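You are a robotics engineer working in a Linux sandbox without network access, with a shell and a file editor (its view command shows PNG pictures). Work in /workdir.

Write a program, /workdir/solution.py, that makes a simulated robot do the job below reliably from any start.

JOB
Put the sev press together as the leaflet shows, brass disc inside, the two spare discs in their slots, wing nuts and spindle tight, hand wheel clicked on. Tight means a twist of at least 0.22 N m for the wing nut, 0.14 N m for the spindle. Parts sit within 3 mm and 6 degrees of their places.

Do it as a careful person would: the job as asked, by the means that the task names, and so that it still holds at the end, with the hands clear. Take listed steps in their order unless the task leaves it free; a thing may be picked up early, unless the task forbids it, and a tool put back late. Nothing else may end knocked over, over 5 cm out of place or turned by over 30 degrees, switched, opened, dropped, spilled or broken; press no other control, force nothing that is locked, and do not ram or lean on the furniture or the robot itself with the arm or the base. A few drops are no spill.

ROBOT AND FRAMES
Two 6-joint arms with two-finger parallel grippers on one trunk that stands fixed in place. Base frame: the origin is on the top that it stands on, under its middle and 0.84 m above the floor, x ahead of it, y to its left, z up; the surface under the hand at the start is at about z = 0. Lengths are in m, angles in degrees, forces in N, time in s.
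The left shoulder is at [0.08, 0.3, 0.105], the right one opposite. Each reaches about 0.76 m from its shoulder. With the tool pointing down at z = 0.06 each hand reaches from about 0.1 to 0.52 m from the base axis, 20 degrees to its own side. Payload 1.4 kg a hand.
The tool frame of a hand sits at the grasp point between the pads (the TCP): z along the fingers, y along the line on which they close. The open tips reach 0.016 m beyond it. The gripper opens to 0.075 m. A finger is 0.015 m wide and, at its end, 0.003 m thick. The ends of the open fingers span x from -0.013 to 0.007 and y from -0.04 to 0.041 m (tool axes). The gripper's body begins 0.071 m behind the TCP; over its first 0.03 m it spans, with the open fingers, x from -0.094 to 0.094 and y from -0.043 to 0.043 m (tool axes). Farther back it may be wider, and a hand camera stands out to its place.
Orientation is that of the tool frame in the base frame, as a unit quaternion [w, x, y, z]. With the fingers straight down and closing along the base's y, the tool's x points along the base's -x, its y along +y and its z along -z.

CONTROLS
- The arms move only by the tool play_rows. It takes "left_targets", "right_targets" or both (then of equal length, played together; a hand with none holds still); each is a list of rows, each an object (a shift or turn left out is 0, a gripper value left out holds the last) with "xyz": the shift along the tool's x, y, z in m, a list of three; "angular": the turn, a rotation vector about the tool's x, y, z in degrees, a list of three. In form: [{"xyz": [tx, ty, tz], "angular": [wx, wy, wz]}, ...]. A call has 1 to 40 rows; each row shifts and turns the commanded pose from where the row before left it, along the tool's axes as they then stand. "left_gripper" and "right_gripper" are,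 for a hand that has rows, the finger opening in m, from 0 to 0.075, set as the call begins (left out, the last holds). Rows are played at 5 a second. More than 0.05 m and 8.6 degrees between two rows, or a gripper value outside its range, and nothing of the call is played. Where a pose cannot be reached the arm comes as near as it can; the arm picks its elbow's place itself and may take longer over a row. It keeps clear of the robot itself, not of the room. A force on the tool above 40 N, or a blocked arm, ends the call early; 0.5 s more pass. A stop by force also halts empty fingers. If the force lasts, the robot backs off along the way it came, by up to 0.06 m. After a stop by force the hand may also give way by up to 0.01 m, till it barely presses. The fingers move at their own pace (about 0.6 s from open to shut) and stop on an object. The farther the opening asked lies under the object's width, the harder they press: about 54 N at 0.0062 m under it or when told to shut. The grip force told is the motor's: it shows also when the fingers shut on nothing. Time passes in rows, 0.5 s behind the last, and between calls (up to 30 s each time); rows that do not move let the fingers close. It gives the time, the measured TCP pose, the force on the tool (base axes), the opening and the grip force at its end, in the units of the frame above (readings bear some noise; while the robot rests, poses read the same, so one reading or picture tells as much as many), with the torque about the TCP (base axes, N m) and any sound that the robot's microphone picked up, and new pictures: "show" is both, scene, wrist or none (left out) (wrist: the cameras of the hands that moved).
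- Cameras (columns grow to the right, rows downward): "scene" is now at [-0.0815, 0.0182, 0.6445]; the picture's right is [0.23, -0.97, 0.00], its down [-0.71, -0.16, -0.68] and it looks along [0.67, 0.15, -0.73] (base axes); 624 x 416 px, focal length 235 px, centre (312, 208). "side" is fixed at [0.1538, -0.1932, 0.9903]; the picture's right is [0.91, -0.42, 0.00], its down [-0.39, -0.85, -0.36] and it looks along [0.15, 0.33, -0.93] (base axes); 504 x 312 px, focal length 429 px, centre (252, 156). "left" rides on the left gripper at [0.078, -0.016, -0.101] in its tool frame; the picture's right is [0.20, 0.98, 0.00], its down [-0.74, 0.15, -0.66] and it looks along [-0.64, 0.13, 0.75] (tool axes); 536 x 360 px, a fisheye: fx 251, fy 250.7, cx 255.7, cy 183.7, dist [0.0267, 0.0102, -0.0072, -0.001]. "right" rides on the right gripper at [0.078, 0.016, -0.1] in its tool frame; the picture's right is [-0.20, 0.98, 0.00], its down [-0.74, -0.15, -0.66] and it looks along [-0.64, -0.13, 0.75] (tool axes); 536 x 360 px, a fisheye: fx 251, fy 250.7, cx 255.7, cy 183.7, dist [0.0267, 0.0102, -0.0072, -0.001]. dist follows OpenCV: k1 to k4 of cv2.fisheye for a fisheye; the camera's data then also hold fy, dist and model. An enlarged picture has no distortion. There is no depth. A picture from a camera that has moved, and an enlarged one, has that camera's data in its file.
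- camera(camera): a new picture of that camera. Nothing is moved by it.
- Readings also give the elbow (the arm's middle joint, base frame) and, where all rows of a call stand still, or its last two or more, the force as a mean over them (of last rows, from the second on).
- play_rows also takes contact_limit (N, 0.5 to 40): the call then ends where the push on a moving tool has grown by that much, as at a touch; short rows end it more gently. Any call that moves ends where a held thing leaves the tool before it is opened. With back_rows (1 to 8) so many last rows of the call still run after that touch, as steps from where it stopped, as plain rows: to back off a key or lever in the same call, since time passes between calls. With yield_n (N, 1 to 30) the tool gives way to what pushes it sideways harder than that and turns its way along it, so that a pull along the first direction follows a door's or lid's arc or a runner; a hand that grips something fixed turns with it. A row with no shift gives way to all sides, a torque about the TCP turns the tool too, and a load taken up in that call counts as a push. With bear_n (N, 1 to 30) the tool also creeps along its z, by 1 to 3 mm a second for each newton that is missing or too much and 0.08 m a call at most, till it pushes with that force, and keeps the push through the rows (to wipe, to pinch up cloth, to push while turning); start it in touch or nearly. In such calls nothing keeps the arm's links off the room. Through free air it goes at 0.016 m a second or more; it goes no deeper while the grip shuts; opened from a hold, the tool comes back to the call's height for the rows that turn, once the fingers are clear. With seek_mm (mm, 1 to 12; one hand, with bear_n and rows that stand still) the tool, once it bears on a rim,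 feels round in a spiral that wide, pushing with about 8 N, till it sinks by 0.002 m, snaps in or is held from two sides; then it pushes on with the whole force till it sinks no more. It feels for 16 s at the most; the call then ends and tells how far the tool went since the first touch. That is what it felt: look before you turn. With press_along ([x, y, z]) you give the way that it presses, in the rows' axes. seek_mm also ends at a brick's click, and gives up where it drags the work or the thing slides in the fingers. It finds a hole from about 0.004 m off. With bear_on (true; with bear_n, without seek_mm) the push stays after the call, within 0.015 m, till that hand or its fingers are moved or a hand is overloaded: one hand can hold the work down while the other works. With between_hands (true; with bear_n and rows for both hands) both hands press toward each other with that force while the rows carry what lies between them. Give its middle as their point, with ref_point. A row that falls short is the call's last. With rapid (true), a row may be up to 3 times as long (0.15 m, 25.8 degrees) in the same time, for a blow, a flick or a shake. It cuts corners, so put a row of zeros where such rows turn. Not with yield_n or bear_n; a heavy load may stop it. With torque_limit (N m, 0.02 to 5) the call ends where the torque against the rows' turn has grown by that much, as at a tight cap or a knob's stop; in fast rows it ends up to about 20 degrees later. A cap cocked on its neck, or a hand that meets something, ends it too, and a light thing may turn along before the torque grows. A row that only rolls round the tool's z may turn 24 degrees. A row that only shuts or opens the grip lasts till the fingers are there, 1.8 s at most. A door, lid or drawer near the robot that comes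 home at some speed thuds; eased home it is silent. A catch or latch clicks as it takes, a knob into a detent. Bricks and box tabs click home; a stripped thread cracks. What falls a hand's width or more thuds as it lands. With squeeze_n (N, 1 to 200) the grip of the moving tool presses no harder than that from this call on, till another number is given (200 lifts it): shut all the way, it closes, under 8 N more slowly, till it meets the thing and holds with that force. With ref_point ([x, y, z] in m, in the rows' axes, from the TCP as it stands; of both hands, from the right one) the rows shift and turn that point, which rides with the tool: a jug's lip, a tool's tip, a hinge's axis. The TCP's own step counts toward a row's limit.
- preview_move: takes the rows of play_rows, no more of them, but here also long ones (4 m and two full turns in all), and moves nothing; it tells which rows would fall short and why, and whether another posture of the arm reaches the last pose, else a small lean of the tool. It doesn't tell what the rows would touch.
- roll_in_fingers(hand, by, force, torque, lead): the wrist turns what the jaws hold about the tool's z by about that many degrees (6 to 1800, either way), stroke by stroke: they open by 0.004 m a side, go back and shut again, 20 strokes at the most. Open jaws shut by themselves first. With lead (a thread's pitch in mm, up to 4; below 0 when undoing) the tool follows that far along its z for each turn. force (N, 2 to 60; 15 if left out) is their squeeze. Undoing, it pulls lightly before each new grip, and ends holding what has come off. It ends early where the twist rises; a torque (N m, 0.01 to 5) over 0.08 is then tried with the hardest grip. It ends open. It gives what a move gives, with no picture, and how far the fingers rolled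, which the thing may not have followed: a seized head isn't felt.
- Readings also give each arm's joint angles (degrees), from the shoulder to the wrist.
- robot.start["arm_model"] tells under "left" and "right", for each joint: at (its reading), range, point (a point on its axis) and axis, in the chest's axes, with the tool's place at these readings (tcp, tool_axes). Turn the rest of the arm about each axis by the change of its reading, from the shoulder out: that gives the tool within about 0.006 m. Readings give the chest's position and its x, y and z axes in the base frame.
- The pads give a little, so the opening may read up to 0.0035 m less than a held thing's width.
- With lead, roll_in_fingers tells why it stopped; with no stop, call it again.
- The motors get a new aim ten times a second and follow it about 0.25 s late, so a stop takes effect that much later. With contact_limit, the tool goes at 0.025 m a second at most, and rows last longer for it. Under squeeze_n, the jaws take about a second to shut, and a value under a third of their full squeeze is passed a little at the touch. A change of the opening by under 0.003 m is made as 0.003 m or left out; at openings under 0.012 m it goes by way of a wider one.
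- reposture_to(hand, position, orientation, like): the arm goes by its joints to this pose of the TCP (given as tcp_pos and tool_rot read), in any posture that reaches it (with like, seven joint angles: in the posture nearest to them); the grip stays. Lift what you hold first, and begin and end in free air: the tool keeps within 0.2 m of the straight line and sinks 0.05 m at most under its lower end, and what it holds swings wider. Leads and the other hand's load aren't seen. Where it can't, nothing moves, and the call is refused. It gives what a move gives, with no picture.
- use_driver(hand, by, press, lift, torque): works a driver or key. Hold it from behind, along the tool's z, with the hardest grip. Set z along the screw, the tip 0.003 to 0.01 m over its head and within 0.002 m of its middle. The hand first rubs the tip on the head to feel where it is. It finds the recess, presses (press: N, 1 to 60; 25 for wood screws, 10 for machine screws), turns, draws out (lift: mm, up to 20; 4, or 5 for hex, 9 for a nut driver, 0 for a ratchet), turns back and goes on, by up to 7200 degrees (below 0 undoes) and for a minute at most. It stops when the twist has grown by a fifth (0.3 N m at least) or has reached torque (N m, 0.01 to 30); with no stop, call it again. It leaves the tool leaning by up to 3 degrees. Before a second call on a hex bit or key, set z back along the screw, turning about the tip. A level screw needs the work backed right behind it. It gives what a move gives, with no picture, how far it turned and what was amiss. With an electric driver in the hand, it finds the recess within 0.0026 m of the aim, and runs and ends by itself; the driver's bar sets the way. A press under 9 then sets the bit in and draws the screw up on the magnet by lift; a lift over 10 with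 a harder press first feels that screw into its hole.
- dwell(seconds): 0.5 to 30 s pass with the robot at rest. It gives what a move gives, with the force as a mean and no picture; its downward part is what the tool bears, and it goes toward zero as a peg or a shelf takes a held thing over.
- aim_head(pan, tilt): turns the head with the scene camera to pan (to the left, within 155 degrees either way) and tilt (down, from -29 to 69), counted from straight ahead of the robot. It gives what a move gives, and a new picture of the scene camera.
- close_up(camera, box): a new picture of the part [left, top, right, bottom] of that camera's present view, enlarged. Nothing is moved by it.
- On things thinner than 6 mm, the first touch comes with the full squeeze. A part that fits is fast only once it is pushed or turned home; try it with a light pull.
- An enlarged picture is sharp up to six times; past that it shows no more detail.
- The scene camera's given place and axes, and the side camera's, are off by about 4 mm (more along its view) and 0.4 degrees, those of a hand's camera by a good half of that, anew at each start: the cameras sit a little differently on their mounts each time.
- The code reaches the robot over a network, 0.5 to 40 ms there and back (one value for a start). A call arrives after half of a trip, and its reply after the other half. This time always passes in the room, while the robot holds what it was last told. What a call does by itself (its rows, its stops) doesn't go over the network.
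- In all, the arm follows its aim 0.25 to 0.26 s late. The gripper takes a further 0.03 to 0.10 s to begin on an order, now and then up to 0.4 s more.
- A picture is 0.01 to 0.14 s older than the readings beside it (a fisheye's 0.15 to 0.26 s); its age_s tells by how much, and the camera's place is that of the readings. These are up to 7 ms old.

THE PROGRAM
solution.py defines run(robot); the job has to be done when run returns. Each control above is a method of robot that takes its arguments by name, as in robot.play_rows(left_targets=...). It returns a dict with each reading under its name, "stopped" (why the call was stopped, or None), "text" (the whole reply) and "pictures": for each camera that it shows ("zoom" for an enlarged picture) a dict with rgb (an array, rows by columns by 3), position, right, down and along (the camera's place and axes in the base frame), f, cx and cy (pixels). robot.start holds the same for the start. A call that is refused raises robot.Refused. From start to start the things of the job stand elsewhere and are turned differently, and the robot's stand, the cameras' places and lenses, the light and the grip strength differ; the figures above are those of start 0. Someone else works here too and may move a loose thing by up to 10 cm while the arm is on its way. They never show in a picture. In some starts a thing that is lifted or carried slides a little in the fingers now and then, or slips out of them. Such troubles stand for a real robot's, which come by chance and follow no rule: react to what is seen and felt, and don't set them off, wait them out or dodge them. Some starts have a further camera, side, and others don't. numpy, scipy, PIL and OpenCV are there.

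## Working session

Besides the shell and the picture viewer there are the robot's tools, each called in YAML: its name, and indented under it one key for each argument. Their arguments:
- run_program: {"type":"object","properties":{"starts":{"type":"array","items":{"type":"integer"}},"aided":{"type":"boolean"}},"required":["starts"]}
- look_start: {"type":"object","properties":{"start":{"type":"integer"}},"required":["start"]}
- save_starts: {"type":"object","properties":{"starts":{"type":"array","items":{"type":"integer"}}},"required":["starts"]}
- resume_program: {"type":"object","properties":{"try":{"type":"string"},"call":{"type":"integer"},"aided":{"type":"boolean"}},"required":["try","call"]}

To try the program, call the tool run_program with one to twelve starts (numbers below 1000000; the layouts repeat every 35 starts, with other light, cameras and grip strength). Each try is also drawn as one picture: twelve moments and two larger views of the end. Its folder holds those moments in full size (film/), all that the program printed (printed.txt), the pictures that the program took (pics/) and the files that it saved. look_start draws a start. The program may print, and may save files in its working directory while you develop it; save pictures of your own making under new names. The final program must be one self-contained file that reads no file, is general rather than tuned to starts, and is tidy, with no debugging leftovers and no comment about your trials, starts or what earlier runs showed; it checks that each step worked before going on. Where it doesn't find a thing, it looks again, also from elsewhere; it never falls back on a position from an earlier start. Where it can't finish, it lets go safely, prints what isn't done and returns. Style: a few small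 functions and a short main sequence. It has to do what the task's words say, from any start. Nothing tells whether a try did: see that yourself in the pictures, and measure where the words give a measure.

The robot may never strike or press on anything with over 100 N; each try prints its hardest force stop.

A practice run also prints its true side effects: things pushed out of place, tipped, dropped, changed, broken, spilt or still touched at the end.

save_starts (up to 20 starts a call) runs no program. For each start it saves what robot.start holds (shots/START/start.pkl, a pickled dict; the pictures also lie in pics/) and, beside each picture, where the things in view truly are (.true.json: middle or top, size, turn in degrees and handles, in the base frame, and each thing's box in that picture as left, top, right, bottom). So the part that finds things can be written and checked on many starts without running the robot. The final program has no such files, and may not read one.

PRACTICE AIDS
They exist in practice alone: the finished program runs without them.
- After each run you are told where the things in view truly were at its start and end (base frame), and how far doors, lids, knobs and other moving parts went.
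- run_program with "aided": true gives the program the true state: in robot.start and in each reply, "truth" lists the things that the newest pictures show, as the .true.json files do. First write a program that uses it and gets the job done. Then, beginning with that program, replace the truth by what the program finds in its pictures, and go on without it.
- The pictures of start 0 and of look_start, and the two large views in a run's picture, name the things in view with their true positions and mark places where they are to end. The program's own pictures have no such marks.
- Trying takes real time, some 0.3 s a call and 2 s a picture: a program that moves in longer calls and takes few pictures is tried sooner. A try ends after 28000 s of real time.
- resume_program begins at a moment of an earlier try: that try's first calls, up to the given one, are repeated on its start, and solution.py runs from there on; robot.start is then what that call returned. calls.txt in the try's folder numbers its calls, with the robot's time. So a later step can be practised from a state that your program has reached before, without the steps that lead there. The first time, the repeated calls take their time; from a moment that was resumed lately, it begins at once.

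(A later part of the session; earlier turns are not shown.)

run_program:
  starts: [58,59,60,61,62,63,64,65,66,67,68,69]

```text
start 58: the program ran to its end; ended at 1141 s after 951 calls; force stops 0; side effects: none; picture: runs/041_start58/film.png
truly, at the start (base frame, m): press base middle [0.342, 0.168, 0.092], turned -92.0 degrees; catch bowl middle [0.242, 0.467, 0.021], turned -92.0 degrees; black spacer middle [0.327, 0.469, 0.033], turned -92.0 degrees; black spacer middle [0.325, 0.414, 0.033], turned -92.0 degrees; disc cradle middle [0.474, 0.398, 0.026], turned -92.0 degrees; brass sev disc middle [0.399, 0.471, 0.018], turned -92.0 degrees; steel star disc middle [0.397, 0.301, 0.033], turned 178.0 degrees; copper ribbon disc middle [0.399, 0.341, 0.033], turned 178.0 degrees; red sealing ring middle [0.396, 0.401, 0.018], turned -92.0 degrees; brass barrel middle [0.238, 0.367, 0.043], turned -92.0 degrees; piston middle [0.228, 0.291, 0.035], turned -92.0 degrees; top bridge middle [0.466, 0.169, 0.025], turned -92.0 degrees; wing nut middle [0.223, 0.148, 0.018], turned -2.0 degrees; wing nut middle [0.221, 0.098, 0.018], turned -2.0 degrees; spindle middle [0.322, 0.354, 0.039], turned -92.0 degrees; black hand wheel middle [0.225, 0.215, 0.02], turned -92.0 degrees
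truly, at the end (base frame, m): press base middle [0.342, 0.167, 0.092], turned -93.0 degrees; catch bowl middle [0.352, 0.166, 0.035], turned 128.0 degrees; black spacer middle [0.354, 0.228, 0.047], turned -141.0 degrees; black spacer middle [0.348, 0.105, 0.047], turned -120.0 degrees; disc cradle middle [0.35, 0.167, 0.081], turned -93.0 degrees; brass sev disc middle [0.349, 0.167, 0.079], turned 95.0 degrees; steel star disc middle [0.303, 0.2, 0.048], turned 87.0 degrees; copper ribbon disc middle [0.3, 0.135, 0.048], turned 88.0 degrees; red sealing ring middle [0.349, 0.167, 0.083], turned -91.0 degrees; brass barrel middle [0.349, 0.166, 0.119], turned -132.0 degrees; piston middle [0.349, 0.168, 0.108], turned -152.0 degrees; top bridge middle [0.35, 0.167, 0.164], turned -92.0 degrees; wing nut middle [0.353, 0.228, 0.173], turned -23.0 degrees; wing nut middle [0.348, 0.105, 0.173], turned -49.0 degrees; spindle middle [0.35, 0.167, 0.173], turned -93.0 degrees; black hand wheel middle [0.35, 0.167, 0.203], turned -138.0 degrees
The press is put together.

start 59: the program ran to its end; ended at 1190 s after 968 calls; force stops 0; side effects: none; picture: runs/041_start59/film.png
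truly, at the start (base frame, m): press base middle [0.358, 0.17, 0.092], turned -91.0 degrees; catch bowl middle [0.25, 0.467, 0.021], turned -91.0 degrees; black spacer middle [0.335, 0.471, 0.033], turned -91.0 degrees; black spacer middle [0.334, 0.416, 0.033], turned -91.0 degrees; disc cradle middle [0.484, 0.403, 0.026], turned -91.0 degrees; brass sev disc middle [0.407, 0.475, 0.018], turned -91.0 degrees; steel star disc middle [0.41, 0.305, 0.033], turned 179.0 degrees; copper ribbon disc middle [0.41, 0.345, 0.033], turned 179.0 degrees; red sealing ring middle [0.406, 0.405, 0.018], turned -91.0 degrees; brass barrel middle [0.249, 0.367, 0.043], turned -91.0 degrees; piston middle [0.24, 0.29, 0.035], turned -91.0 degrees; top bridge middle [0.481, 0.173, 0.025], turned -91.0 degrees; wing nut middle [0.238, 0.147, 0.018], turned -1.0 degrees; wing nut middle [0.237, 0.097, 0.018], turned -1.0 degrees; spindle middle [0.334, 0.356, 0.039], turned -91.0 degrees; black hand wheel middle [0.239, 0.214, 0.02], turned -91.0 degrees
truly, at the end (base frame, m): press base middle [0.357, 0.169, 0.092], turned -91.0 degrees; catch bowl middle [0.366, 0.169, 0.035], turned 128.0 degrees; black spacer middle [0.367, 0.231, 0.047], turned 168.0 degrees; black spacer middle [0.363, 0.108, 0.047], turned -117.0 degrees; disc cradle middle [0.365, 0.17, 0.081], turned -91.0 degrees; brass sev disc middle [0.365, 0.17, 0.079], turned 104.0 degrees; steel star disc middle [0.317, 0.2, 0.048], turned 89.0 degrees; copper ribbon disc middle [0.315, 0.138, 0.048], turned 88.0 degrees; red sealing ring middle [0.365, 0.171, 0.083], turned -85.0 degrees; brass barrel middle [0.364, 0.17, 0.119], turned -141.0 degrees; top bridge middle [0.365, 0.169, 0.164], turned -91.0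 degrees; wing nut middle [0.367, 0.231, 0.173], turned -35.0 degrees; wing nut middle [0.364, 0.107, 0.173], turned -42.0 degrees; spindle middle [0.365, 0.169, 0.173], turned -91.0 degrees; black hand wheel middle [0.365, 0.169, 0.203], turned -136.0 degrees; steel cashew bowl middle [0.27, -0.355, 0.02], turned -90.0 degrees
The press is put together.

start 60: the program ran to its end; ended at 1147 s after 911 calls; force stops 0; side effects: none; picture: runs/041_start60/film.png
truly, at the start (base frame, m): press base middle [0.355, 0.127, 0.092], turned -93.0 degrees; catch bowl middle [0.26, 0.427, 0.021], turned -93.0 degrees; black spacer middle [0.345, 0.428, 0.033], turned -93.0 degrees; black spacer middle [0.342, 0.373, 0.033], turned -93.0 degrees; disc cradle middle [0.491, 0.354, 0.026], turned -93.0 degrees; brass sev disc middle [0.417, 0.428, 0.018], turned -93.0 degrees; steel star disc middle [0.413, 0.258, 0.033], turned 177.0 degrees; copper ribbon disc middle [0.415, 0.298, 0.033], turned 177.0 degrees; red sealing ring middle [0.413, 0.359, 0.018], turned -93.0 degrees; brass barrel middle [0.254, 0.328, 0.043], turned -93.0 degrees; piston middle [0.243, 0.251, 0.035], turned -93.0 degrees; top bridge middle [0.478, 0.125, 0.025], turned -93.0 degrees; wing nut middle [0.235, 0.108, 0.018], turned -3.0 degrees; wing nut middle [0.232, 0.058, 0.018], turned -3.0 degrees; spindle middle [0.339, 0.313, 0.039], turned -93.0 degrees; black hand wheel middle [0.239, 0.175, 0.02], turned -93.0 degrees
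truly, at the end (base frame, m): press base middle [0.355, 0.125, 0.092], turned -94.0 degrees; catch bowl middle [0.364, 0.125, 0.035], turned 126.0 degrees; black spacer middle [0.367, 0.187, 0.047], turned 167.0 degrees; black spacer middle [0.359, 0.063, 0.047], turned -122.0 degrees; disc cradle middle [0.363, 0.124, 0.081], turned -94.0 degrees; brass sev disc middle [0.363, 0.125, 0.079], turned 96.0 degrees; steel star disc middle [0.316, 0.158, 0.048], turned 86.0 degrees; copper ribbon disc middle [0.312, 0.095, 0.048], turned 86.0 degrees; red sealing ring middle [0.363, 0.125, 0.083], turned -92.0 degrees; brass barrel middle [0.362, 0.125, 0.119], turned -113.0 degrees; piston middle [0.363, 0.125, 0.108], turned -144.0 degrees; top bridge middle [0.363, 0.124, 0.164], turned -94.0 degrees; wing nut middle [0.367, 0.187, 0.173], turned -32.0 degrees; wing nut middle [0.359, 0.063, 0.173], turned -41.0 degrees; spindle middle [0.363, 0.124, 0.173], turned -94.0 degrees; black hand wheel middle [0.363, 0.124, 0.203], turned -139.0 degrees
The press is put together.

start 61: the program ran to its end; ended at 1177 s after 947 calls; force stops 0; side effects: none; picture: runs/041_start61/film.png
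truly, at the start (base frame, m): press base middle [0.368, 0.078, 0.092], turned -85.0 degrees; catch bowl middle [0.232, 0.363, 0.021], turned -85.0 degrees; black spacer middle [0.316, 0.375, 0.033], turned -85.0 degrees; black spacer middle [0.32, 0.32, 0.033], turned -85.0 degrees; disc cradle middle [0.471, 0.322, 0.026], turned -85.0 degrees; brass sev disc middle [0.387, 0.386, 0.018], turned -85.0 degrees; steel star disc middle [0.406, 0.217, 0.033], turned -175.0 degrees; copper ribbon disc middle [0.403, 0.257, 0.033], turned -175.0 degrees; red sealing ring middle [0.393, 0.316, 0.018], turned -85.0 degrees; brass barrel middle [0.24, 0.263, 0.043], turned -85.0 degrees; piston middle [0.239, 0.186, 0.035], turned -85.0 degrees; top bridge middle [0.49, 0.093, 0.025], turned -85.0 degrees; wing nut middle [0.251, 0.043, 0.018], turned 5.0 degrees; wing nut middle [0.255, -0.007, 0.018], turned 5.0 degrees; spindle middle [0.325, 0.26, 0.039], turned -85.0 degrees; black hand wheel middle [0.246, 0.11, 0.02], turned -85.0 degrees
truly, at the end (base frame, m): press base middle [0.367, 0.077, 0.092], turned -86.0 degrees; catch bowl middle [0.376, 0.077, 0.035], turned 134.0 degrees; black spacer middle [0.371, 0.14, 0.047], turned -126.0 degrees; black spacer middle [0.381, 0.015, 0.047], turned -105.0 degrees; disc cradle middle [0.376, 0.077, 0.081], turned -86.0 degrees; brass sev disc middle [0.376, 0.077, 0.079], turned 102.0 degrees; steel star disc middle [0.324, 0.106, 0.048], turned 94.0 degrees; copper ribbon disc middle [0.329, 0.04, 0.048], turned 94.0 degrees; red sealing ring middle [0.376, 0.077, 0.083], turned -86.0 degrees; brass barrel middle [0.376, 0.077, 0.119], turned -116.0 degrees; piston middle [0.376, 0.077, 0.108], turned -115.0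 degrees; top bridge middle [0.374, 0.077, 0.164], turned -86.0 degrees; wing nut middle [0.371, 0.139, 0.173], turned -37.0 degrees; wing nut middle [0.38, 0.016, 0.173], turned -37.0 degrees; spindle middle [0.374, 0.077, 0.173], turned -86.0 degrees; black hand wheel middle [0.374, 0.077, 0.203], turned -131.0 degrees
The press is put together.

start 62: the program ran to its end; ended at 1169 s after 991 calls; force stops 0; side effects: none; picture: runs/041_start62/film.png
truly, at the start (base frame, m): press base middle [0.366, 0.081, 0.092], turned -90.0 degrees; catch bowl middle [0.253, 0.376, 0.021], turned -90.0 degrees; black spacer middle [0.338, 0.381, 0.033], turned -90.0 degrees; black spacer middle [0.338, 0.326, 0.033], turned -90.0 degrees; disc cradle middle [0.488, 0.317, 0.026], turned -90.0 degrees; brass sev disc middle [0.41, 0.387, 0.018], turned -90.0 degrees; steel star disc middle [0.416, 0.217, 0.033], turned -180.0 degrees; copper ribbon disc middle [0.416, 0.257, 0.033], turned -180.0 degrees; red sealing ring middle [0.41, 0.317, 0.018], turned -90.0 degrees; brass barrel middle [0.254, 0.276, 0.043], turned -90.0 degrees; piston middle [0.247, 0.199, 0.035], turned -90.0 degrees; top bridge middle [0.489, 0.087, 0.025], turned -90.0 degrees; wing nut middle [0.247, 0.056, 0.018], turned 0.0 degrees; wing nut middle [0.248, 0.006, 0.018], turned 0.0 degrees; spindle middle [0.339, 0.266, 0.039], turned -90.0 degrees; black hand wheel middle [0.247, 0.123, 0.02], turned -90.0 degrees
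truly, at the end (base frame, m): press base middle [0.366, 0.081, 0.092], turned -89.0 degrees; catch bowl middle [0.374, 0.081, 0.035], turned 130.0 degrees; black spacer middle [0.374, 0.143, 0.047], turned -130.0 degrees; black spacer middle [0.375, 0.019, 0.047], turned -122.0 degrees; disc cradle middle [0.375, 0.08, 0.081], turned -89.0 degrees; brass sev disc middle [0.375, 0.08, 0.079], turned 100.0 degrees; steel star disc middle [0.325, 0.112, 0.048], turned 90.0 degrees; copper ribbon disc middle [0.326, 0.047, 0.048], turned 90.0 degrees; red sealing ring middle [0.375, 0.08, 0.083], turned -89.0 degrees; brass barrel middle [0.375, 0.08, 0.119], turned -130.0 degrees; piston middle [0.375, 0.08, 0.108], turned -137.0 degrees; top bridge middle [0.375, 0.081, 0.164], turned -89.0 degrees; wing nut middle [0.373, 0.143, 0.173], turned -22.0 degrees; wing nut middle [0.375, 0.019, 0.173], turned -39.0 degrees; spindle middle [0.375, 0.081, 0.173], turned -89.0 degrees; black hand wheel middle [0.375, 0.081, 0.203], turned -134.0 degrees
piston: the piston is not where it was thought to be
The press is put together.

start 63: the program ran to its end; ended at 1129 s after 960 calls; force stops 0; side effects: none; picture: runs/041_start63/film.png
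truly, at the start (base frame, m): press base middle [0.354, 0.167, 0.092], turned -84.0 degrees; catch bowl middle [0.214, 0.45, 0.021], turned -84.0 degrees; black spacer middle [0.298, 0.463, 0.033], turned -84.0 degrees; black spacer middle [0.304, 0.409, 0.033], turned -84.0 degrees; disc cradle middle [0.454, 0.413, 0.026], turned -84.0 degrees; brass sev disc middle [0.369, 0.475, 0.018], turned -84.0 degrees; steel star disc middle [0.391, 0.307, 0.033], turned -174.0 degrees; copper ribbon disc middle [0.387, 0.346, 0.033], turned -174.0 degrees; red sealing ring middle [0.376, 0.406, 0.018], turned -84.0 degrees; brass barrel middle [0.224, 0.351, 0.043], turned -84.0 degrees; piston middle [0.224, 0.273, 0.035], turned -84.0 degrees; top bridge middle [0.476, 0.184, 0.025], turned -84.0 degrees; wing nut middle [0.238, 0.131, 0.018], turned 6.0 degrees; wing nut middle [0.243, 0.081, 0.018], turned 6.0 degrees; spindle middle [0.309, 0.349, 0.039], turned -84.0 degrees; black hand wheel middle [0.232, 0.198, 0.02], turned -84.0 degrees
truly, at the end (base frame, m): press base middle [0.354, 0.166, 0.092], turned -85.0 degrees; catch bowl middle [0.363, 0.167, 0.035], turned 137.0 degrees; black spacer middle [0.357, 0.228, 0.047], turned -126.0 degrees; black spacer middle [0.368, 0.105, 0.047], turned -105.0 degrees; disc cradle middle [0.363, 0.167, 0.081], turned -85.0 degrees; steel star disc middle [0.311, 0.194, 0.048], turned 95.0 degrees; copper ribbon disc middle [0.316, 0.13, 0.048], turned 95.0 degrees; red sealing ring middle [0.363, 0.167, 0.083], turned -82.0 degrees; brass barrel middle [0.362, 0.167, 0.119], turned -105.0 degrees; piston middle [0.363, 0.167, 0.108], turned -134.0 degrees; top bridge middle [0.362, 0.166, 0.164], turned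 -85.0 degrees; wing nut middle [0.356, 0.229, 0.173], turned -18.0 degrees; wing nut middle [0.368, 0.105, 0.173], turned -37.0 degrees; spindle middle [0.362, 0.166, 0.173], turned -85.0 degrees; black hand wheel middle [0.362, 0.166, 0.203], turned -130.0 degrees; steel cashew bowl middle [0.27, -0.355, 0.02], turned -90.0 degrees
The press is put together.

start 64: the program ran to its end; ended at 1130 s after 923 calls; force stops 0; side effects: none; picture: runs/041_start64/film.png
truly, at the start (base frame, m): press base middle [0.367, 0.187, 0.092], turned -89.0 degrees; catch bowl middle [0.25, 0.479, 0.021], turned -89.0 degrees; black spacer middle [0.335, 0.486, 0.033], turned -89.0 degrees; black spacer middle [0.336, 0.431, 0.033], turned -89.0 degrees; disc cradle middle [0.486, 0.424, 0.026], turned -89.0 degrees; brass sev disc middle [0.407, 0.492, 0.018], turned -89.0 degrees; steel star disc middle [0.415, 0.322, 0.033], turned -179.0 degrees; copper ribbon disc middle [0.414, 0.362, 0.033], turned -179.0 degrees; red sealing ring middle [0.408, 0.422, 0.018], turned -89.0 degrees; brass barrel middle [0.252, 0.379, 0.043], turned -89.0 degrees; piston middle [0.246, 0.302, 0.035], turned -89.0 degrees; top bridge middle [0.49, 0.194, 0.025], turned -89.0 degrees; wing nut middle [0.249, 0.159, 0.018], turned 1.0 degrees; wing nut middle [0.25, 0.109, 0.018], turned 1.0 degrees; spindle middle [0.337, 0.371, 0.039], turned -89.0 degrees; black hand wheel middle [0.248, 0.226, 0.02], turned -89.0 degrees
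truly, at the end (base frame, m): press base middle [0.367, 0.186, 0.092], turned -89.0 degrees; catch bowl middle [0.376, 0.187, 0.035], turned 131.0 degrees; black spacer middle [0.374, 0.248, 0.047], turned 172.0 degrees; black spacer middle [0.376, 0.124, 0.047], turned -115.0 degrees; disc cradle middle [0.375, 0.186, 0.081], turned -89.0 degrees; brass sev disc middle [0.375, 0.186, 0.079], turned 101.0 degrees; steel star disc middle [0.326, 0.216, 0.048], turned 90.0 degrees; copper ribbon disc middle [0.326, 0.152, 0.048], turned 91.0 degrees; brass barrel middle [0.375, 0.186, 0.119], turned -129.0 degrees; piston middle [0.375, 0.187, 0.108], turned -159.0 degrees; top bridge middle [0.375, 0.185, 0.164], turned -89.0 degrees; wing nut middle [0.374, 0.248, 0.173], turned -24.0 degrees; wing nut middle [0.376, 0.124, 0.173], turned -39.0 degrees; spindle middle [0.375, 0.185, 0.173], turned -90.0 degrees; black hand wheel middle [0.375, 0.185, 0.203], turned -134.0 degrees; steel cashew bowl middle [0.27, -0.355, 0.02], turned -90.0 degrees
The press is put together.

start 65: the program ran to its end; ended at 1141 s after 926 calls; force stops 0; side effects: none; picture: runs/041_start65/film.png
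truly, at the start (base frame, m): press base middle [0.358, 0.176, 0.092], turned -85.0 degrees; catch bowl middle [0.219, 0.459, 0.021], turned -85.0 degrees; black spacer middle [0.304, 0.472, 0.033], turned -85.0 degrees; black spacer middle [0.309, 0.417, 0.033], turned -85.0 degrees; disc cradle middle [0.459, 0.421, 0.026], turned -85.0 degrees; brass sev disc middle [0.375, 0.484, 0.018], turned -85.0 degrees; steel star disc middle [0.395, 0.315, 0.033], turned -175.0 degrees; copper ribbon disc middle [0.392, 0.355, 0.033], turned -175.0 degrees; red sealing ring middle [0.381, 0.414, 0.018], turned -85.0 degrees; brass barrel middle [0.229, 0.36, 0.043], turned -85.0 degrees; piston middle [0.229, 0.282, 0.035], turned -85.0 degrees; top bridge middle [0.48, 0.192, 0.025], turned -85.0 degrees; wing nut middle [0.242, 0.14, 0.018], turned 5.0 degrees; wing nut middle [0.246, 0.09, 0.018], turned 5.0 degrees; spindle middle [0.314, 0.358, 0.039], turned -85.0 degrees; black hand wheel middle [0.236, 0.207, 0.02], turned -85.0 degrees
truly, at the end (base frame, m): press base middle [0.358, 0.175, 0.092], turned -85.0 degrees; catch bowl middle [0.368, 0.175, 0.035], turned 134.0 degrees; black spacer middle [0.36, 0.236, 0.047], turned -135.0 degrees; black spacer middle [0.371, 0.113, 0.047], turned -107.0 degrees; disc cradle middle [0.366, 0.175, 0.081], turned -85.0 degrees; brass sev disc middle [0.366, 0.176, 0.079], turned 105.0 degrees; steel star disc middle [0.314, 0.202, 0.048], turned 95.0 degrees; copper ribbon disc middle [0.32, 0.138, 0.048], turned 95.0 degrees; red sealing ring middle [0.365, 0.176, 0.083], turned -84.0 degrees; brass barrel middle [0.365, 0.175, 0.119], turned -105.0 degrees; piston middle [0.365, 0.176, 0.108], turned -146.0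 degrees; top bridge middle [0.366, 0.175, 0.164], turned -85.0 degrees; wing nut middle [0.36, 0.237, 0.173], turned -26.0 degrees; wing nut middle [0.371, 0.113, 0.173], turned -37.0 degrees; spindle middle [0.366, 0.175, 0.173], turned -85.0 degrees; black hand wheel middle [0.366, 0.175, 0.203], turned -130.0 degrees
The press is put together.

start 66: the program ran to its end; ended at 1167 s after 927 calls; force stops 0; side effects: none; picture: runs/041_start66/film.png
truly, at the start (base frame, m): press base middle [0.362, 0.168, 0.092], turned -92.0 degrees; catch bowl middle [0.259, 0.466, 0.021], turned -92.0 degrees; black spacer middle [0.344, 0.468, 0.033], turned -92.0 degrees; black spacer middle [0.343, 0.413, 0.033], turned -92.0 degrees; disc cradle middle [0.492, 0.399, 0.026], turned -92.0 degrees; brass sev disc middle [0.416, 0.471, 0.018], turned -92.0 degrees; steel star disc middle [0.416, 0.301, 0.033], turned 178.0 degrees; copper ribbon disc middle [0.417, 0.341, 0.033], turned 178.0 degrees; red sealing ring middle [0.414, 0.401, 0.018], turned -92.0 degrees; brass barrel middle [0.256, 0.366, 0.043], turned -92.0 degrees; piston middle [0.247, 0.289, 0.035], turned -92.0 degrees; top bridge middle [0.485, 0.169, 0.025], turned -92.0 degrees; wing nut middle [0.242, 0.146, 0.018], turned -2.0 degrees; wing nut middle [0.241, 0.096, 0.018], turned -2.0 degrees; spindle middle [0.341, 0.353, 0.039], turned -92.0 degrees; black hand wheel middle [0.244, 0.213, 0.02], turned -92.0 degrees
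truly, at the end (base frame, m): press base middle [0.361, 0.166, 0.092], turned -93.0 degrees; catch bowl middle [0.37, 0.166, 0.035], turned 128.0 degrees; black spacer middle [0.372, 0.227, 0.047], turned -144.0 degrees; black spacer middle [0.366, 0.104, 0.047], turned -122.0 degrees; disc cradle middle [0.37, 0.166, 0.081], turned -93.0 degrees; brass sev disc middle [0.371, 0.165, 0.079], turned 97.0 degrees; steel star disc middle [0.322, 0.198, 0.048], turned 87.0 degrees; copper ribbon disc middle [0.319, 0.134, 0.048], turned 87.0 degrees; brass barrel middle [0.371, 0.166, 0.119], turned -133.0 degrees; piston middle [0.37, 0.166, 0.108], turned -152.0 degrees; top bridge middle [0.37, 0.165, 0.164], turned -93.0 degrees; wing nut middle [0.372, 0.227, 0.173], turned -24.0 degrees; wing nut middle [0.367, 0.104, 0.173], turned -44.0 degrees; spindle middle [0.37, 0.165, 0.173], turned -93.0 degrees; black hand wheel middle [0.37, 0.165, 0.203], turned -138.0 degrees; steel cashew bowl middle [0.27, -0.355, 0.02], turned -90.0 degrees
The press is put together.

start 67: the program ran to its end; ended at 1135 s after 964 calls; force stops 0; side effects: none; picture: runs/041_start67/film.png
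truly, at the start (base frame, m): press base middle [0.338, 0.162, 0.092], turned -93.0 degrees; catch bowl middle [0.242, 0.462, 0.021], turned -93.0 degrees; black spacer middle [0.328, 0.463, 0.033], turned -93.0 degrees; black spacer middle [0.325, 0.408, 0.033], turned -93.0 degrees; disc cradle middle [0.474, 0.389, 0.026], turned -93.0 degrees; brass sev disc middle [0.4, 0.464, 0.018], turned -93.0 degrees; steel star disc middle [0.395, 0.294, 0.033], turned 177.0 degrees; copper ribbon disc middle [0.397, 0.334, 0.033], turned 177.0 degrees; red sealing ring middle [0.396, 0.394, 0.018], turned -93.0 degrees; brass barrel middle [0.237, 0.363, 0.043], turned -93.0 degrees; piston middle [0.226, 0.286, 0.035], turned -93.0 degrees; top bridge middle [0.461, 0.16, 0.025], turned -93.0 degrees; wing nut middle [0.218, 0.143, 0.018], turned -3.0 degrees; wing nut middle [0.215, 0.093, 0.018], turned -3.0 degrees; spindle middle [0.321, 0.348, 0.039], turned -93.0 degrees; black hand wheel middle [0.221, 0.21, 0.02], turned -93.0 degrees
truly, at the end (base frame, m): press base middle [0.337, 0.16, 0.092], turned -94.0 degrees; catch bowl middle [0.346, 0.16, 0.035], turned 126.0 degrees; black spacer middle [0.349, 0.221, 0.047], turned 167.0 degrees; black spacer middle [0.342, 0.098, 0.047], turned -123.0 degrees; disc cradle middle [0.346, 0.16, 0.081], turned -94.0 degrees; brass sev disc middle [0.346, 0.16, 0.079], turned 96.0 degrees; steel star disc middle [0.298, 0.193, 0.048], turned 86.0 degrees; copper ribbon disc middle [0.294, 0.129, 0.047], turned 86.0 degrees; red sealing ring middle [0.346, 0.16, 0.083], turned -92.0 degrees; brass barrel middle [0.347, 0.159, 0.119], turned -135.0 degrees; piston middle [0.346, 0.16, 0.108], turned -163.0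 degrees; top bridge middle [0.346, 0.159, 0.164], turned -94.0 degrees; wing nut middle [0.349, 0.222, 0.173], turned -31.0 degrees; wing nut middle [0.341, 0.098, 0.173], turned -44.0 degrees; spindle middle [0.346, 0.159, 0.173], turned -94.0 degrees; black hand wheel middle [0.346, 0.159, 0.203], turned -139.0 degrees
wheel: it has slipped from the fingers
The press is put together.

start 68: the program ran to its end; ended at 1200 s after 1022 calls; force stops 0; side effects: none; picture: runs/041_start68/film.png
truly, at the start (base frame, m): press base middle [0.35, 0.067, 0.092], turned -84.0 degrees; catch bowl middle [0.208, 0.349, 0.021], turned -84.0 degrees; black spacer middle [0.292, 0.363, 0.033], turned -84.0 degrees; black spacer middle [0.298, 0.308, 0.033], turned -84.0 degrees; disc cradle middle [0.448, 0.313, 0.026], turned -84.0 degrees; brass sev disc middle [0.363, 0.375, 0.018], turned -84.0 degrees; steel star disc middle [0.386, 0.206, 0.033], turned -174.0 degrees; copper ribbon disc middle [0.381, 0.246, 0.033], turned -174.0 degrees; red sealing ring middle [0.37, 0.305, 0.018], turned -84.0 degrees; brass barrel middle [0.218, 0.249, 0.043], turned -84.0 degrees; piston middle [0.219, 0.172, 0.035], turned -84.0 degrees; top bridge middle [0.472, 0.084, 0.025], turned -84.0 degrees; wing nut middle [0.234, 0.03, 0.018], turned 6.0 degrees; wing nut middle [0.239, -0.02, 0.018], turned 6.0 degrees; spindle middle [0.304, 0.248, 0.039], turned -84.0 degrees; black hand wheel middle [0.227, 0.096, 0.02], turned -84.0 degrees
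truly, at the end (base frame, m): press base middle [0.35, 0.066, 0.092], turned -85.0 degrees; catch bowl middle [0.358, 0.069, 0.035], turned 135.0 degrees; black spacer middle [0.351, 0.129, 0.047], turned -116.0 degrees; black spacer middle [0.363, 0.005, 0.047], turned -104.0 degrees; disc cradle middle [0.358, 0.067, 0.081], turned -85.0 degrees; brass sev disc middle [0.358, 0.066, 0.079], turned 95.0 degrees; steel star disc middle [0.306, 0.094, 0.048], turned 95.0 degrees; copper ribbon disc middle [0.312, 0.031, 0.048], turned 95.0 degrees; red sealing ring middle [0.359, 0.067, 0.083], turned -95.0 degrees; brass barrel middle [0.358, 0.066, 0.119], turned -114.0 degrees; piston middle [0.358, 0.067, 0.108], turned -120.0 degrees; top bridge middle [0.358, 0.066, 0.164], turned -85.0 degrees; wing nut middle [0.352, 0.129, 0.173], turned -21.0 degrees; wing nut middle [0.364, 0.005, 0.173], turned -32.0 degrees; spindle middle [0.358, 0.066, 0.173], turned -85.0 degrees; black hand wheel middle [0.358, 0.066, 0.203], turned -129.0 degrees
piston: the piston is not where it was thought to be
The press is put together.

start 69: the program ran to its end; ended at 1234 s after 1049 calls; force stops 1, the hardest at 61 N; side effects: none; picture: runs/041_start69/film.png
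truly, at the start (base frame, m): press base middle [0.365, 0.172, 0.092], turned -92.0 degrees; catch bowl middle [0.261, 0.47, 0.021], turned -92.0 degrees; black spacer middle [0.346, 0.473, 0.033], turned -92.0 degrees; black spacer middle [0.345, 0.418, 0.033], turned -92.0 degrees; disc cradle middle [0.494, 0.404, 0.026], turned -92.0 degrees; brass sev disc middle [0.418, 0.476, 0.018], turned -92.0 degrees; steel star disc middle [0.418, 0.306, 0.033], turned 178.0 degrees; copper ribbon disc middle [0.42, 0.346, 0.033], turned 178.0 degrees; red sealing ring middle [0.416, 0.406, 0.018], turned -92.0 degrees; brass barrel middle [0.258, 0.37, 0.043], turned -92.0 degrees; piston middle [0.249, 0.294, 0.035], turned -92.0 degrees; top bridge middle [0.488, 0.174, 0.025], turned -92.0 degrees; wing nut middle [0.245, 0.151, 0.018], turned -2.0 degrees; wing nut middle [0.244, 0.101, 0.018], turned -2.0 degrees; spindle middle [0.343, 0.358, 0.039], turned -92.0 degrees; black hand wheel middle [0.247, 0.218, 0.02], turned -92.0 degrees
truly, at the end (base frame, m): press base middle [0.365, 0.171, 0.092], turned -92.0 degrees; catch bowl middle [0.374, 0.17, 0.035], turned 128.0 degrees; black spacer middle [0.375, 0.233, 0.047], turned -142.0 degrees; black spacer middle [0.371, 0.109, 0.047], turned -125.0 degrees; disc cradle middle [0.373, 0.171, 0.081], turned -92.0 degrees; brass sev disc middle [0.373, 0.171, 0.079], turned 99.0 degrees; steel star disc middle [0.325, 0.203, 0.048], turned 88.0 degrees; copper ribbon disc middle [0.323, 0.139, 0.048], turned 87.0 degrees; red sealing ring middle [0.373, 0.171, 0.083], turned -159.0 degrees; brass barrel middle [0.372, 0.171, 0.119], turned -132.0 degrees; top bridge middle [0.373, 0.172, 0.164], turned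 -92.0 degrees; wing nut middle [0.375, 0.233, 0.173], turned -29.0 degrees; wing nut middle [0.37, 0.109, 0.173], turned -49.0 degrees; spindle middle [0.373, 0.172, 0.173], turned -92.0 degrees; black hand wheel middle [0.373, 0.172, 0.203], turned -137.0 degrees; steel cashew bowl middle [0.27, -0.355, 0.02], turned -90.0 degrees
ring: the fingers have missed the ring
ring: the ring is not where it was thought to be
The press is put together.
```

```bash
cd /workdir; d=runs/041_start69; ls $d; ls $d/pics | wc -l; ls $d/pics | head -5; head -5 $d/calls.txt | cut -c1-250; grep -n -i "force\|stop" $d/calls.txt | head -5 | cut -c1-300
```

```text
calls.txt
film
film.png
pics
printed.txt
solution.py
902
000_left.json
000_left.png
000_right.json
000_right.png
000_scene.json
1 1.2 s camera
2 1.3 s close_up
3 1.4 s camera
4 4.0 s play_rows
5 4.0 s camera
```

```bash
cd /workdir && d=runs/041_start69; sed -n 270,420p $d/calls.txt | awk '{printf "%s:%s:%s ", $1,$2,substr($4,1,4)} END{print ""}'; ls $d/pics | grep png | sed -n 120,200p | tr '\n' ' '; cat $d/pics/$(ls $d/pics | grep 'left.json' | sed -n 60p) | head -c 900; cat mont.py
```

```text
270:228.4:clos 271:229.5:play 272:230.2:play 273:230.9:play 274:231.7:play 275:232.4:play 276:233.1:play 277:233.8:play 278:234.7:play 279:235.4:play 280:237.0:play 281:238.5:play 282:238.5:came 283:238.5:clos 284:242.0:play 285:242.0:came 286:244.4:play 287:244.4:came 288:244.4:clos 289:245.8:play 290:245.8:came 291:245.8:clos 292:246.7:play 293:247.4:play 294:248.1:play 295:248.8:play 296:249.6:play 297:250.3:play 298:251.0:play 299:252.9:play 300:254.0:play 301:255.6:play 302:258.0:play 303:258.0:came 304:258.1:came 305:258.1:clos 306:258.8:came 307:258.8:clos 308:259.0:came 309:259.0:clos 310:259.2:came 311:259.2:clos 312:259.4:came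 313:259.4:clos 314:264.4:came 315:264.5:clos 316:264.6:came 317:264.6:clos 318:264.8:came 319:264.8:clos 320:265.0:came 321:265.0:clos 322:266.8:play 323:266.8:came 324:266.9:came 325:266.9:clos 326:267.6:came 327:267.6:clos 328:267.7:came 329:267.8:clos 330:267.9:came 331:267.9:clos 332:268.1:came 333:268.1:clos 334:273.6:came 335:273.6:clos 336:273.8:came 337:273.8:clos 338:273.9:came 339:273.9:clos 340:274.1:came 341:274.1:clos 342:276.9:play 343:276.9:came 344:277.1:came 345:277.1:clos 346:277.4:came 347:277.4:clos 348:277.6:came 349:277.6:clos 350:277.8:came 351:277.8:clos 352:277.9:came 353:278.0:clos 354:281.9:play 355:281.9:came 356:281.9:clos 357:284.1:play 358:284.1:came 359:285.4:play 360:285.4:came 361:291.9:came 362:291.9:clos 363:291.9:clos 364:292.0:clos 365:293.6:play 366:293.6:came 367:299.0:came 368:299.0:clos 369:299.1:clos 370:299.1:clos 371:301.8:play 372:301.8:came 373:304.2:came 374:304.2:clos 375:304.2:clos 376:304.3:clos 377:320.9:play 378:320.9:came 379:320.9:clos 380:322.4:play 381:322.4:came 382:322.4:clos 383:323.2:play 384:323.9:play 385:324.7:play 386:326.8:play 387:326.8:came 388:326.8:clos 389:328.3:play 390:332.7:play 391:332.7:came 392:332.7:clos 393:332.7:clos 394:333.8:play 395:334.5:play 396:335.2:play 397:335.2:came 398:335.2:clos 399:335.2:clos 400:336.3:play 401:337.0:play 402:337.7:play 403:338.7:play 404:339.4:play 405:340.5:play 406:341.8:play 407:341.8:came 408:341.8:clos 409:344.9:play 410:344.9:came 411:346.4:play 412:346.4:came 413:346.5:clos 414:348.0:play 415:348.0:came 416:348.0:clos 417:348.9:play 418:349.6:play 419:350.3:play 420:351.0:play 
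208_zoom.png 213_left.png 214_zoom.png 215_zoom.png 230_left.png 231_zoom.png 233_left.png 235_left.png 236_zoom.png 238_left.png 239_zoom.png 246_left.png 247_zoom.png 250_left.png 251_zoom.png 252_zoom.png 258_left.png 259_zoom.png 260_zoom.png 270_left.png 271_zoom.png 273_left.png 275_left.png 276_zoom.png 278_left.png 279_zoom.png 287_left.png 288_zoom.png 292_left.png 293_zoom.png 294_zoom.png 298_left.png 299_zoom.png 300_zoom.png 313_left.png 314_zoom.png 316_left.png 318_left.png 319_zoom.png 321_left.png 322_zoom.png 335_left.png 336_left.png 337_zoom.png 338_left.png 339_zoom.png 340_left.png 341_zoom.png 342_left.png 343_zoom.png 344_left.png 345_zoom.png 346_left.png 347_zoom.png 348_left.png 349_zoom.png 350_left.png 351_zoom.png 352_left.png 353_zoom.png 356_left.png 357_left.png 358_zoom.png 359_left.png 360_zoom.png 361_left.png 362_zoom.png 363_left.png 364_zoom.png 365_left.png 366_zoom.png 367_left.png 368_zoom.png 369_left.png 370_zoom.png 371_left.png 372_zoom.png 373_left.png 374_zoom.png 376_left.png 377_left.png {"position": [0.2522, 0.2883, 0.2418], "right": [0.3792, 0.9145, -0.1415], "down": [0.1989, 0.0688, 0.9776], "along": [0.9037, -0.3989, -0.1558], "f": 251.0, "cx": 255.7, "cy": 183.7, "fy": 250.7, "dist": [0.0267, 0.0102, -0.0072, -0.001], "model": "fisheye", "age_s": 0.217}import sys, cv2, numpy as np
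def mont(ims, cols, scale=1.0, labels=None):
    h=max(i.shape[0] for i in ims); w=max(i.shape[1] for i in ims)
    rows=(len(ims)+cols-1)//cols
    M=np.zeros((rows*h,cols*w,3),np.uint8)
    for k,i in enumerate(ims):
        r,c=divmod(k,cols); M[r*h:r*h+i.shape[0],c*w:c*w+i.shape[1]]=i
    if scale!=1: M=cv2.resize(M,None,fx=scale,fy=scale,interpolation=cv2.INTER_AREA if scale<1 else cv2.INTER_CUBIC)
    if labels:
        for k,l in enumerate(labels):
            r,c=divmod(k,cols); cv2.putText(M,str(l),(int(c*w*scale)+3,int(r*h*scale)+14),0,0.45,(0,255,255),1)
    return M
if __name__=='__main__':
    out=sys.argv[1]; cols=int(sys.argv[2]); sc=float(sys.argv[3]); fs=sys.argv[4:]
    cv2.imwrite(out,mont([cv2.imread(f) for f in fs],cols,sc,[f.split('/')[-1][:-4] for f in fs]))
```

```bash
cd /workdir && p=runs/041_start69/pics; python mont.py tmp/a.png 3 0.75 $p/316_left.png $p/318_left.png $p/319_zoom.png $p/321_left.png $p/322_zoom.png $p/335_left.png $p/337_zoom.png $p/356_left.png $p/358_zoom.png
```

```text
(no output)
```

View /workdir/tmp/a.png

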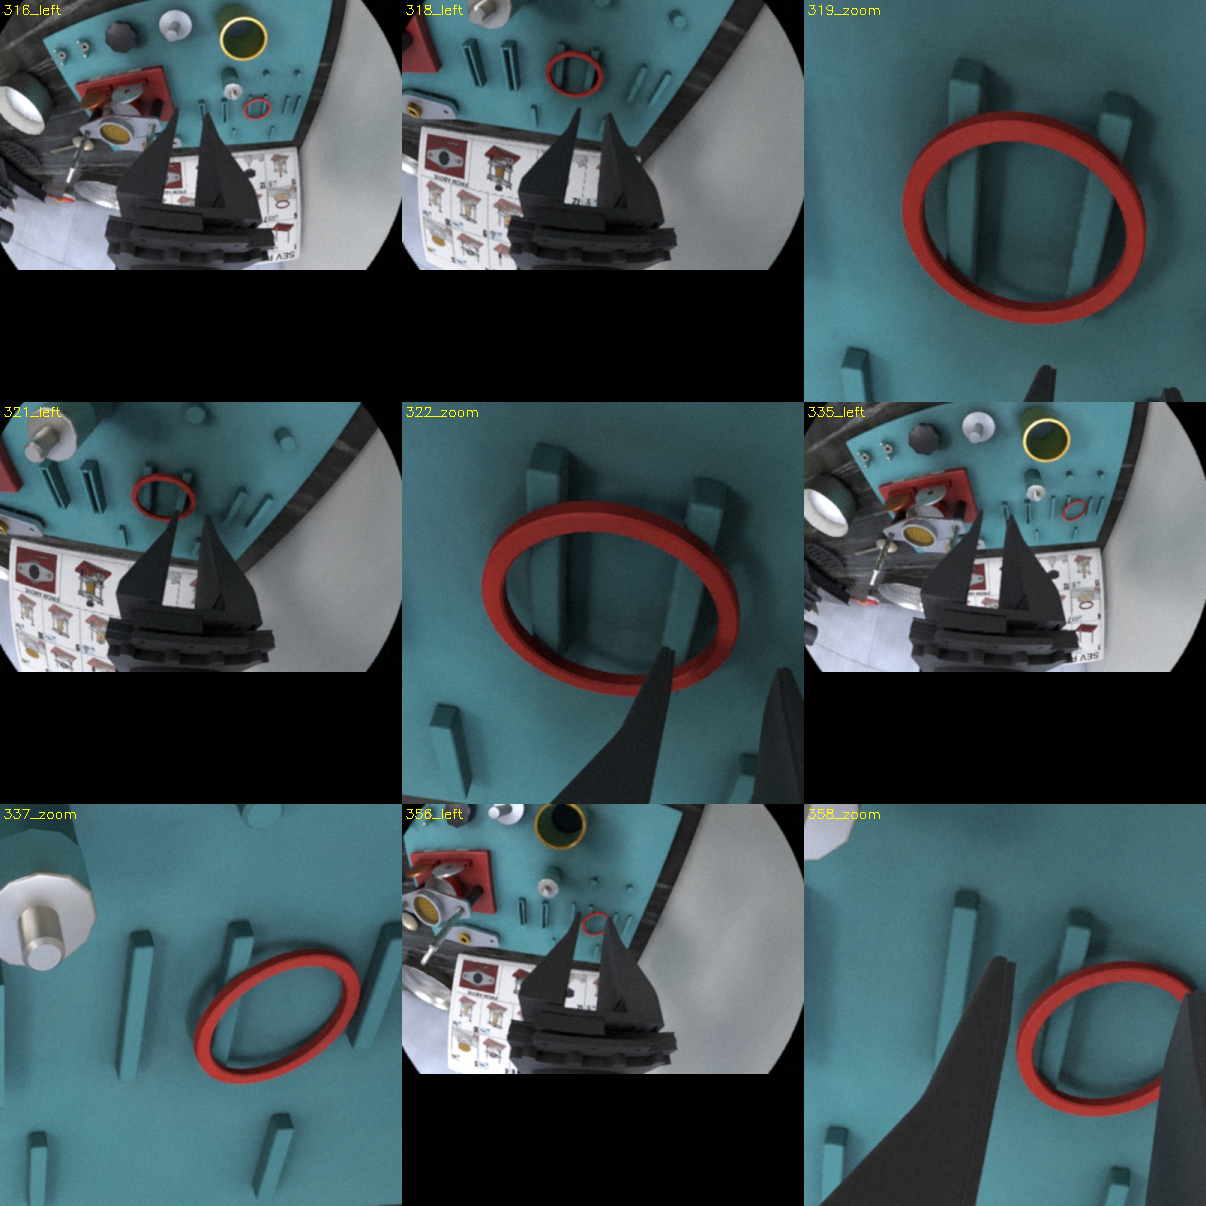

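```bash
cd /workdir && for d in runs/040_start4[89] runs/040_start5[056]; do echo == $d; awk '/===== ring/{f=1} f&&/bring/{exit} f' $d/trace.txt | grep -v "travel\|view_from" | cut -c1-170; done; echo; for d in runs/039_* runs/040_*; do awk '/===== ring/{f=1} f&&/bring/{exit} f' $d/trace.txt | grep -c approach; done | tr '\n' ' '
```

```text
== runs/040_start48
===== ring 273 real 388
   look 55 grasp ring fit 0.93 base 0.67 at [37.0 234.9 15.9 -0.0 -0.0 -0.1] 
#279 t260 grasp n3 tool [37.7 258.4 42.1 0.1 162.7 0.0] miss [3.0 -0.0 1.4] w19.8/0 F[2.0 0.0 0.3] Tz-0.01   
   look 56 grasp ring fit 0.91 base 0.51 at [37.0 234.8 15.8 -0.1 0.0 -0.0] 
#282 t261 approach n1 tool [34.4 258.8 34.3 -0.1 163.0 -0.3] miss [-0.6 0.4 0.3] w19.8/0 F[1.2 -0.2 0.3] Tz0.01   
#283 t262 approach n1 tool [35.3 259.2 32.6 -0.1 162.9 -0.3] miss [0.5 0.8 1.6] w19.8/0 F[-1.1 -0.6 3.5] Tz0.01   
#284 t263 approach n1 tool [35.3 258.7 32.7 -0.1 162.6 -0.1] miss [0.6 0.3 2.5] w19.8/0 F[1.1 -0.3 3.5] Tz0.0   
#285 t263 approach n1 tool [35.2 258.6 33.0 -0.1 162.4 0.0] miss [0.5 0.2 2.8] w19.8/0 F[0.3 0.4 5.6] Tz-0.01   
#286 t264 approach n1 tool [35.4 258.1 32.7 0.0 162.5 0.0] miss [0.6 -0.3 2.3] w19.8/0 F[-3.1 -1.1 5.2] Tz-0.03   
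#287 t265 approach n1 tool [34.7 259.2 32.5 -0.3 162.3 0.0] miss [0.0 0.9 2.3] w19.8/0 F[0.7 0.4 7.7] Tz0.0   
#288 t266 approach n1 tool [35.4 257.7 32.4 -0.1 162.3 0.0] miss [0.7 -0.7 2.2] w19.8/0 F[-3.0 -0.3 8.3] Tz-0.04   
#289 t268 grasp n0 tool [34.9 252.9 32.1 0.1 162.5 -1.9] miss  w4.0/18 F[-2.1 -2.2 7.0] Tz0.04   
   look 57 grasp ring fit 0.92 base 0.48 at [36.9 228.2 17.1 -2.4 1.0 0.2] inhand [1.3 0.4 3.6 0.6 1.5 -0.6]
== runs/040_start49
===== ring 284 real 362
   look 55 grasp ring fit 0.93 base 0.68 at [36.7 235.2 15.7 -0.0 -0.0 0.1] 
#290 t256 grasp n3 tool [36.3 258.8 42.5 -0.1 163.0 0.0] miss [1.9 0.1 2.0] w20.4/0 F[-0.8 -0.3 0.8] Tz0.0   
   look 56 grasp ring fit 0.92 base 0.46 at [36.7 235.2 15.7 -0.0 0.0 0.1] 
#293 t257 approach n1 tool [34.5 257.9 33.3 -0.2 162.9 -0.0] miss [-0.0 -0.8 -0.7] w20.4/0 F[1.6 0.5 -0.5] Tz0.0   
#294 t258 approach n1 tool [34.9 258.9 32.7 -0.3 162.9 0.1] miss [0.5 0.3 2.3] w20.4/0 F[-0.7 0.3 3.6] Tz-0.04   
#295 t259 approach n1 tool [34.8 258.8 32.7 -0.3 162.8 0.1] miss [0.4 0.1 2.5] w20.4/0 F[0.0 0.6 4.9] Tz0.04   
#296 t259 approach n1 tool [34.6 258.9 32.6 -0.5 162.4 0.1] miss [0.2 0.2 2.5] w20.4/0 F[0.6 0.9 5.9] Tz0.0   
#297 t260 approach n1 tool [34.5 258.2 32.8 -0.2 162.4 0.1] miss [0.2 -0.5 2.7] w20.4/0 F[-1.0 -0.8 7.1] Tz-0.04   
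#298 t261 approach n1 tool [34.4 259.0 32.5 -0.5 162.6 -0.5] miss [-0.0 0.4 2.3] w20.4/0 F[-0.3 -0.3 7.4] Tz0.02   
#299 t262 approach n1 tool [34.5 258.8 32.7 -0.5 162.6 -0.3] miss [0.1 0.0 2.6] w20.4/0 F[-1.2 -0.8 9.1] Tz-0.02   
#300 t264 grasp n0 tool [34.1 252.8 32.6 -0.6 162.5 -2.7] miss  w3.9/16 F[-1.7 -1.3 8.3] Tz0.01   
   look 57 grasp ring fit 0.92 base 0.50 at [36.9 228.6 16.9 -1.8 0.3 0.4] inhand [1.0 0.5 4.1 -0.3 0.7 -0.1]
== runs/040_start50
===== ring 279 real 393
   look 55 grasp ring fit 0.93 base 0.61 at [37.1 234.7 15.8 -0.0 -0.1 -0.1] 
#285 t261 grasp n3 tool [35.7 258.6 41.2 -0.4 162.7 -0.1] miss [0.9 0.4 0.5] w19.9/0 F[0.4 0.1 0.5] Tz0.01   
   look 56 grasp ring fit 0.91 base 0.47 at [37.1 234.7 15.8 -0.0 -0.0 -0.1] 
#288 t262 approach n1 tool [34.8 258.4 34.6 -0.4 162.6 0.0] miss [-0.1 0.2 1.1] w19.9/0 F[0.3 -0.6 0.0] Tz0.04   
#289 t263 approach n1 tool [35.1 257.9 32.6 -0.2 162.5 -0.1] miss [0.3 -0.3 1.5] w19.9/0 F[-0.7 -0.3 4.4] Tz0.0   
#290 t264 approach n1 tool [34.9 258.4 32.6 -0.4 162.6 0.0] miss [0.1 0.2 2.4] w19.9/0 F[-0.2 0.2 4.6] Tz-0.01   
#291 t264 approach n1 tool [34.7 258.7 32.4 -0.2 162.5 0.0] miss [-0.1 0.5 2.2] w20.2/1 F[0.5 1.0 6.4] Tz-0.02   
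#292 t265 approach n1 tool [34.6 258.5 32.4 -0.2 162.0 0.4] miss [-0.1 0.2 2.3] w19.9/0 F[0.3 -0.3 5.9] Tz-0.02   
#293 t266 approach n1 tool [34.8 258.1 31.8 -0.2 162.3 0.2] miss [-0.0 -0.2 1.6] w19.9/0 F[-3.3 0.0 5.8] Tz-0.04   
#294 t267 approach n1 tool [34.7 258.6 31.5 0.1 162.5 0.0] miss [-0.1 0.4 1.6] w19.9/0 F[-3.3 -1.8 7.7] Tz-0.01   
#295 t269 grasp n0 tool [35.2 254.7 31.8 0.0 162.7 -1.7] miss  w3.8/17 F[-1.7 0.5 7.5] Tz0.0   
   look 57 grasp ring fit 0.91 base 0.48 at [37.8 230.1 16.3 -2.3 0.3 0.2] inhand [1.5 0.5 3.6 0.5 0.8 -0.5]
== runs/040_start55
===== ring 287 real 365
   look 55 grasp ring fit 0.93 base 0.70 at [37.0 235.0 15.9 0.0 -0.0 0.0] 
#293 t258 grasp n3 tool [36.2 259.1 42.7 -0.3 162.9 0.0] miss [1.5 0.7 2.0] w19.8/0 F[0.1 -0.2 0.6] Tz0.03   
   look 56 grasp ring fit 0.90 base 0.53 at [36.9 235.0 15.9 0.0 0.0 0.1] 
#296 t259 approach n1 tool [34.2 259.5 34.9 -0.4 162.9 0.0] miss [-0.5 1.0 0.6] w19.8/0 F[0.4 0.3 -0.4] Tz-0.01   
#297 t260 approach n1 tool [35.0 259.7 32.9 -0.2 162.8 0.0] miss [0.5 1.1 1.7] w19.8/0 F[-0.9 -0.5 3.8] Tz-0.06   
#298 t260 approach n1 tool [35.2 259.2 32.8 -0.2 162.7 0.0] miss [0.6 0.6 2.4] w19.8/0 F[-0.4 0.7 6.5] Tz-0.02   
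#299 t261 approach n1 tool [35.1 259.3 32.7 -0.1 162.4 0.2] miss [0.5 0.7 2.4] w19.8/0 F[-1.6 0.6 6.9] Tz-0.05   
#300 t262 approach n1 tool [35.1 258.4 32.7 0.1 162.4 0.2] miss [0.4 -0.2 2.4] w19.8/0 F[-2.0 -0.7 6.7] Tz0.0   
#301 t263 approach n1 tool [35.1 258.3 32.6 -0.6 162.5 0.4] miss [0.4 -0.2 2.3] w19.8/0 F[-0.1 1.0 6.9] Tz-0.05   
#302 t263 approach n1 tool [35.2 258.3 32.4 -0.6 162.8 0.1] miss [0.5 -0.2 2.1] w19.8/0 F[-2.5 0.2 7.8] Tz-0.04   
#303 t266 grasp n0 tool [36.0 254.3 32.6 0.1 162.8 -1.2] miss  w3.7/15 F[-1.7 -1.3 7.6] Tz0.01   
   look 57 grasp ring fit 0.91 base 0.44 at [38.2 230.0 17.5 -5.8 0.1 0.5] inhand [1.5 0.4 4.2 4.1 0.5 -2.0]
== runs/040_start56
===== ring 288 real 343
   look 56 grasp ring fit 0.93 base 0.61 at [37.1 234.9 15.9 0.0 -0.0 -0.0] 
#294 t256 grasp n3 tool [37.9 259.5 44.2 -0.3 163.0 -0.1] miss [3.2 0.9 3.5] w20.0/0 F[-0.3 0.1 0.9] Tz0.03   
   look 57 grasp ring fit 0.92 base 0.50 at [37.0 235.0 15.9 0.0 -0.0 -0.0] 
#297 t256 approach n1 tool [35.3 258.6 34.7 -0.2 163.0 -0.2] miss [0.2 0.1 -0.2] w20.0/0 F[2.4 -0.4 0.0] Tz0.01   
#298 t257 approach n1 tool [34.6 258.3 32.7 -0.2 163.1 -0.0] miss [-0.3 -0.2 1.6] w20.0/0 F[-0.2 0.4 4.6] Tz-0.01   
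#299 t258 approach n1 tool [34.5 258.6 32.7 -0.2 163.0 -0.2] miss [-0.2 0.1 2.4] w20.0/0 F[-1.1 -0.4 3.1] Tz-0.03   
#300 t259 approach n1 tool [34.7 258.2 32.6 -0.2 163.1 -0.2] miss [-0.1 -0.3 2.3] w20.0/0 F[-1.3 -0.1 5.0] Tz0.01   
#301 t259 approach n1 tool [34.7 258.1 32.4 -0.2 163.0 -0.2] miss [-0.1 -0.4 2.1] w20.0/0 F[-0.3 -0.3 6.7] Tz-0.01   
#302 t260 approach n1 tool [34.5 258.7 32.4 -0.2 163.0 -0.2] miss [-0.2 0.3 2.2] w20.0/0 F[-0.3 0.4 6.8] Tz-0.01   
#303 t261 approach n1 tool [34.6 258.5 32.3 -0.2 163.0 -0.2] miss [-0.1 -0.0 2.1] w20.0/0 F[-1.6 -0.5 8.8] Tz-0.05   
#304 t263 grasp n0 tool [36.2 253.6 32.3 -0.5 162.2 -1.6] miss  w3.7/17 F[-2.4 -1.2 6.8] Tz0.0   
   look 58 grasp ring fit 0.91 base 0.53 at [38.4 229.0 17.1 -3.7 1.2 1.5] inhand [2.1 0.4 3.1 1.5 2.1 -1.8]

7 7 7 7 7 7 7 7 7 7 7 7 7 7 7 7 7 7 7 7 
```

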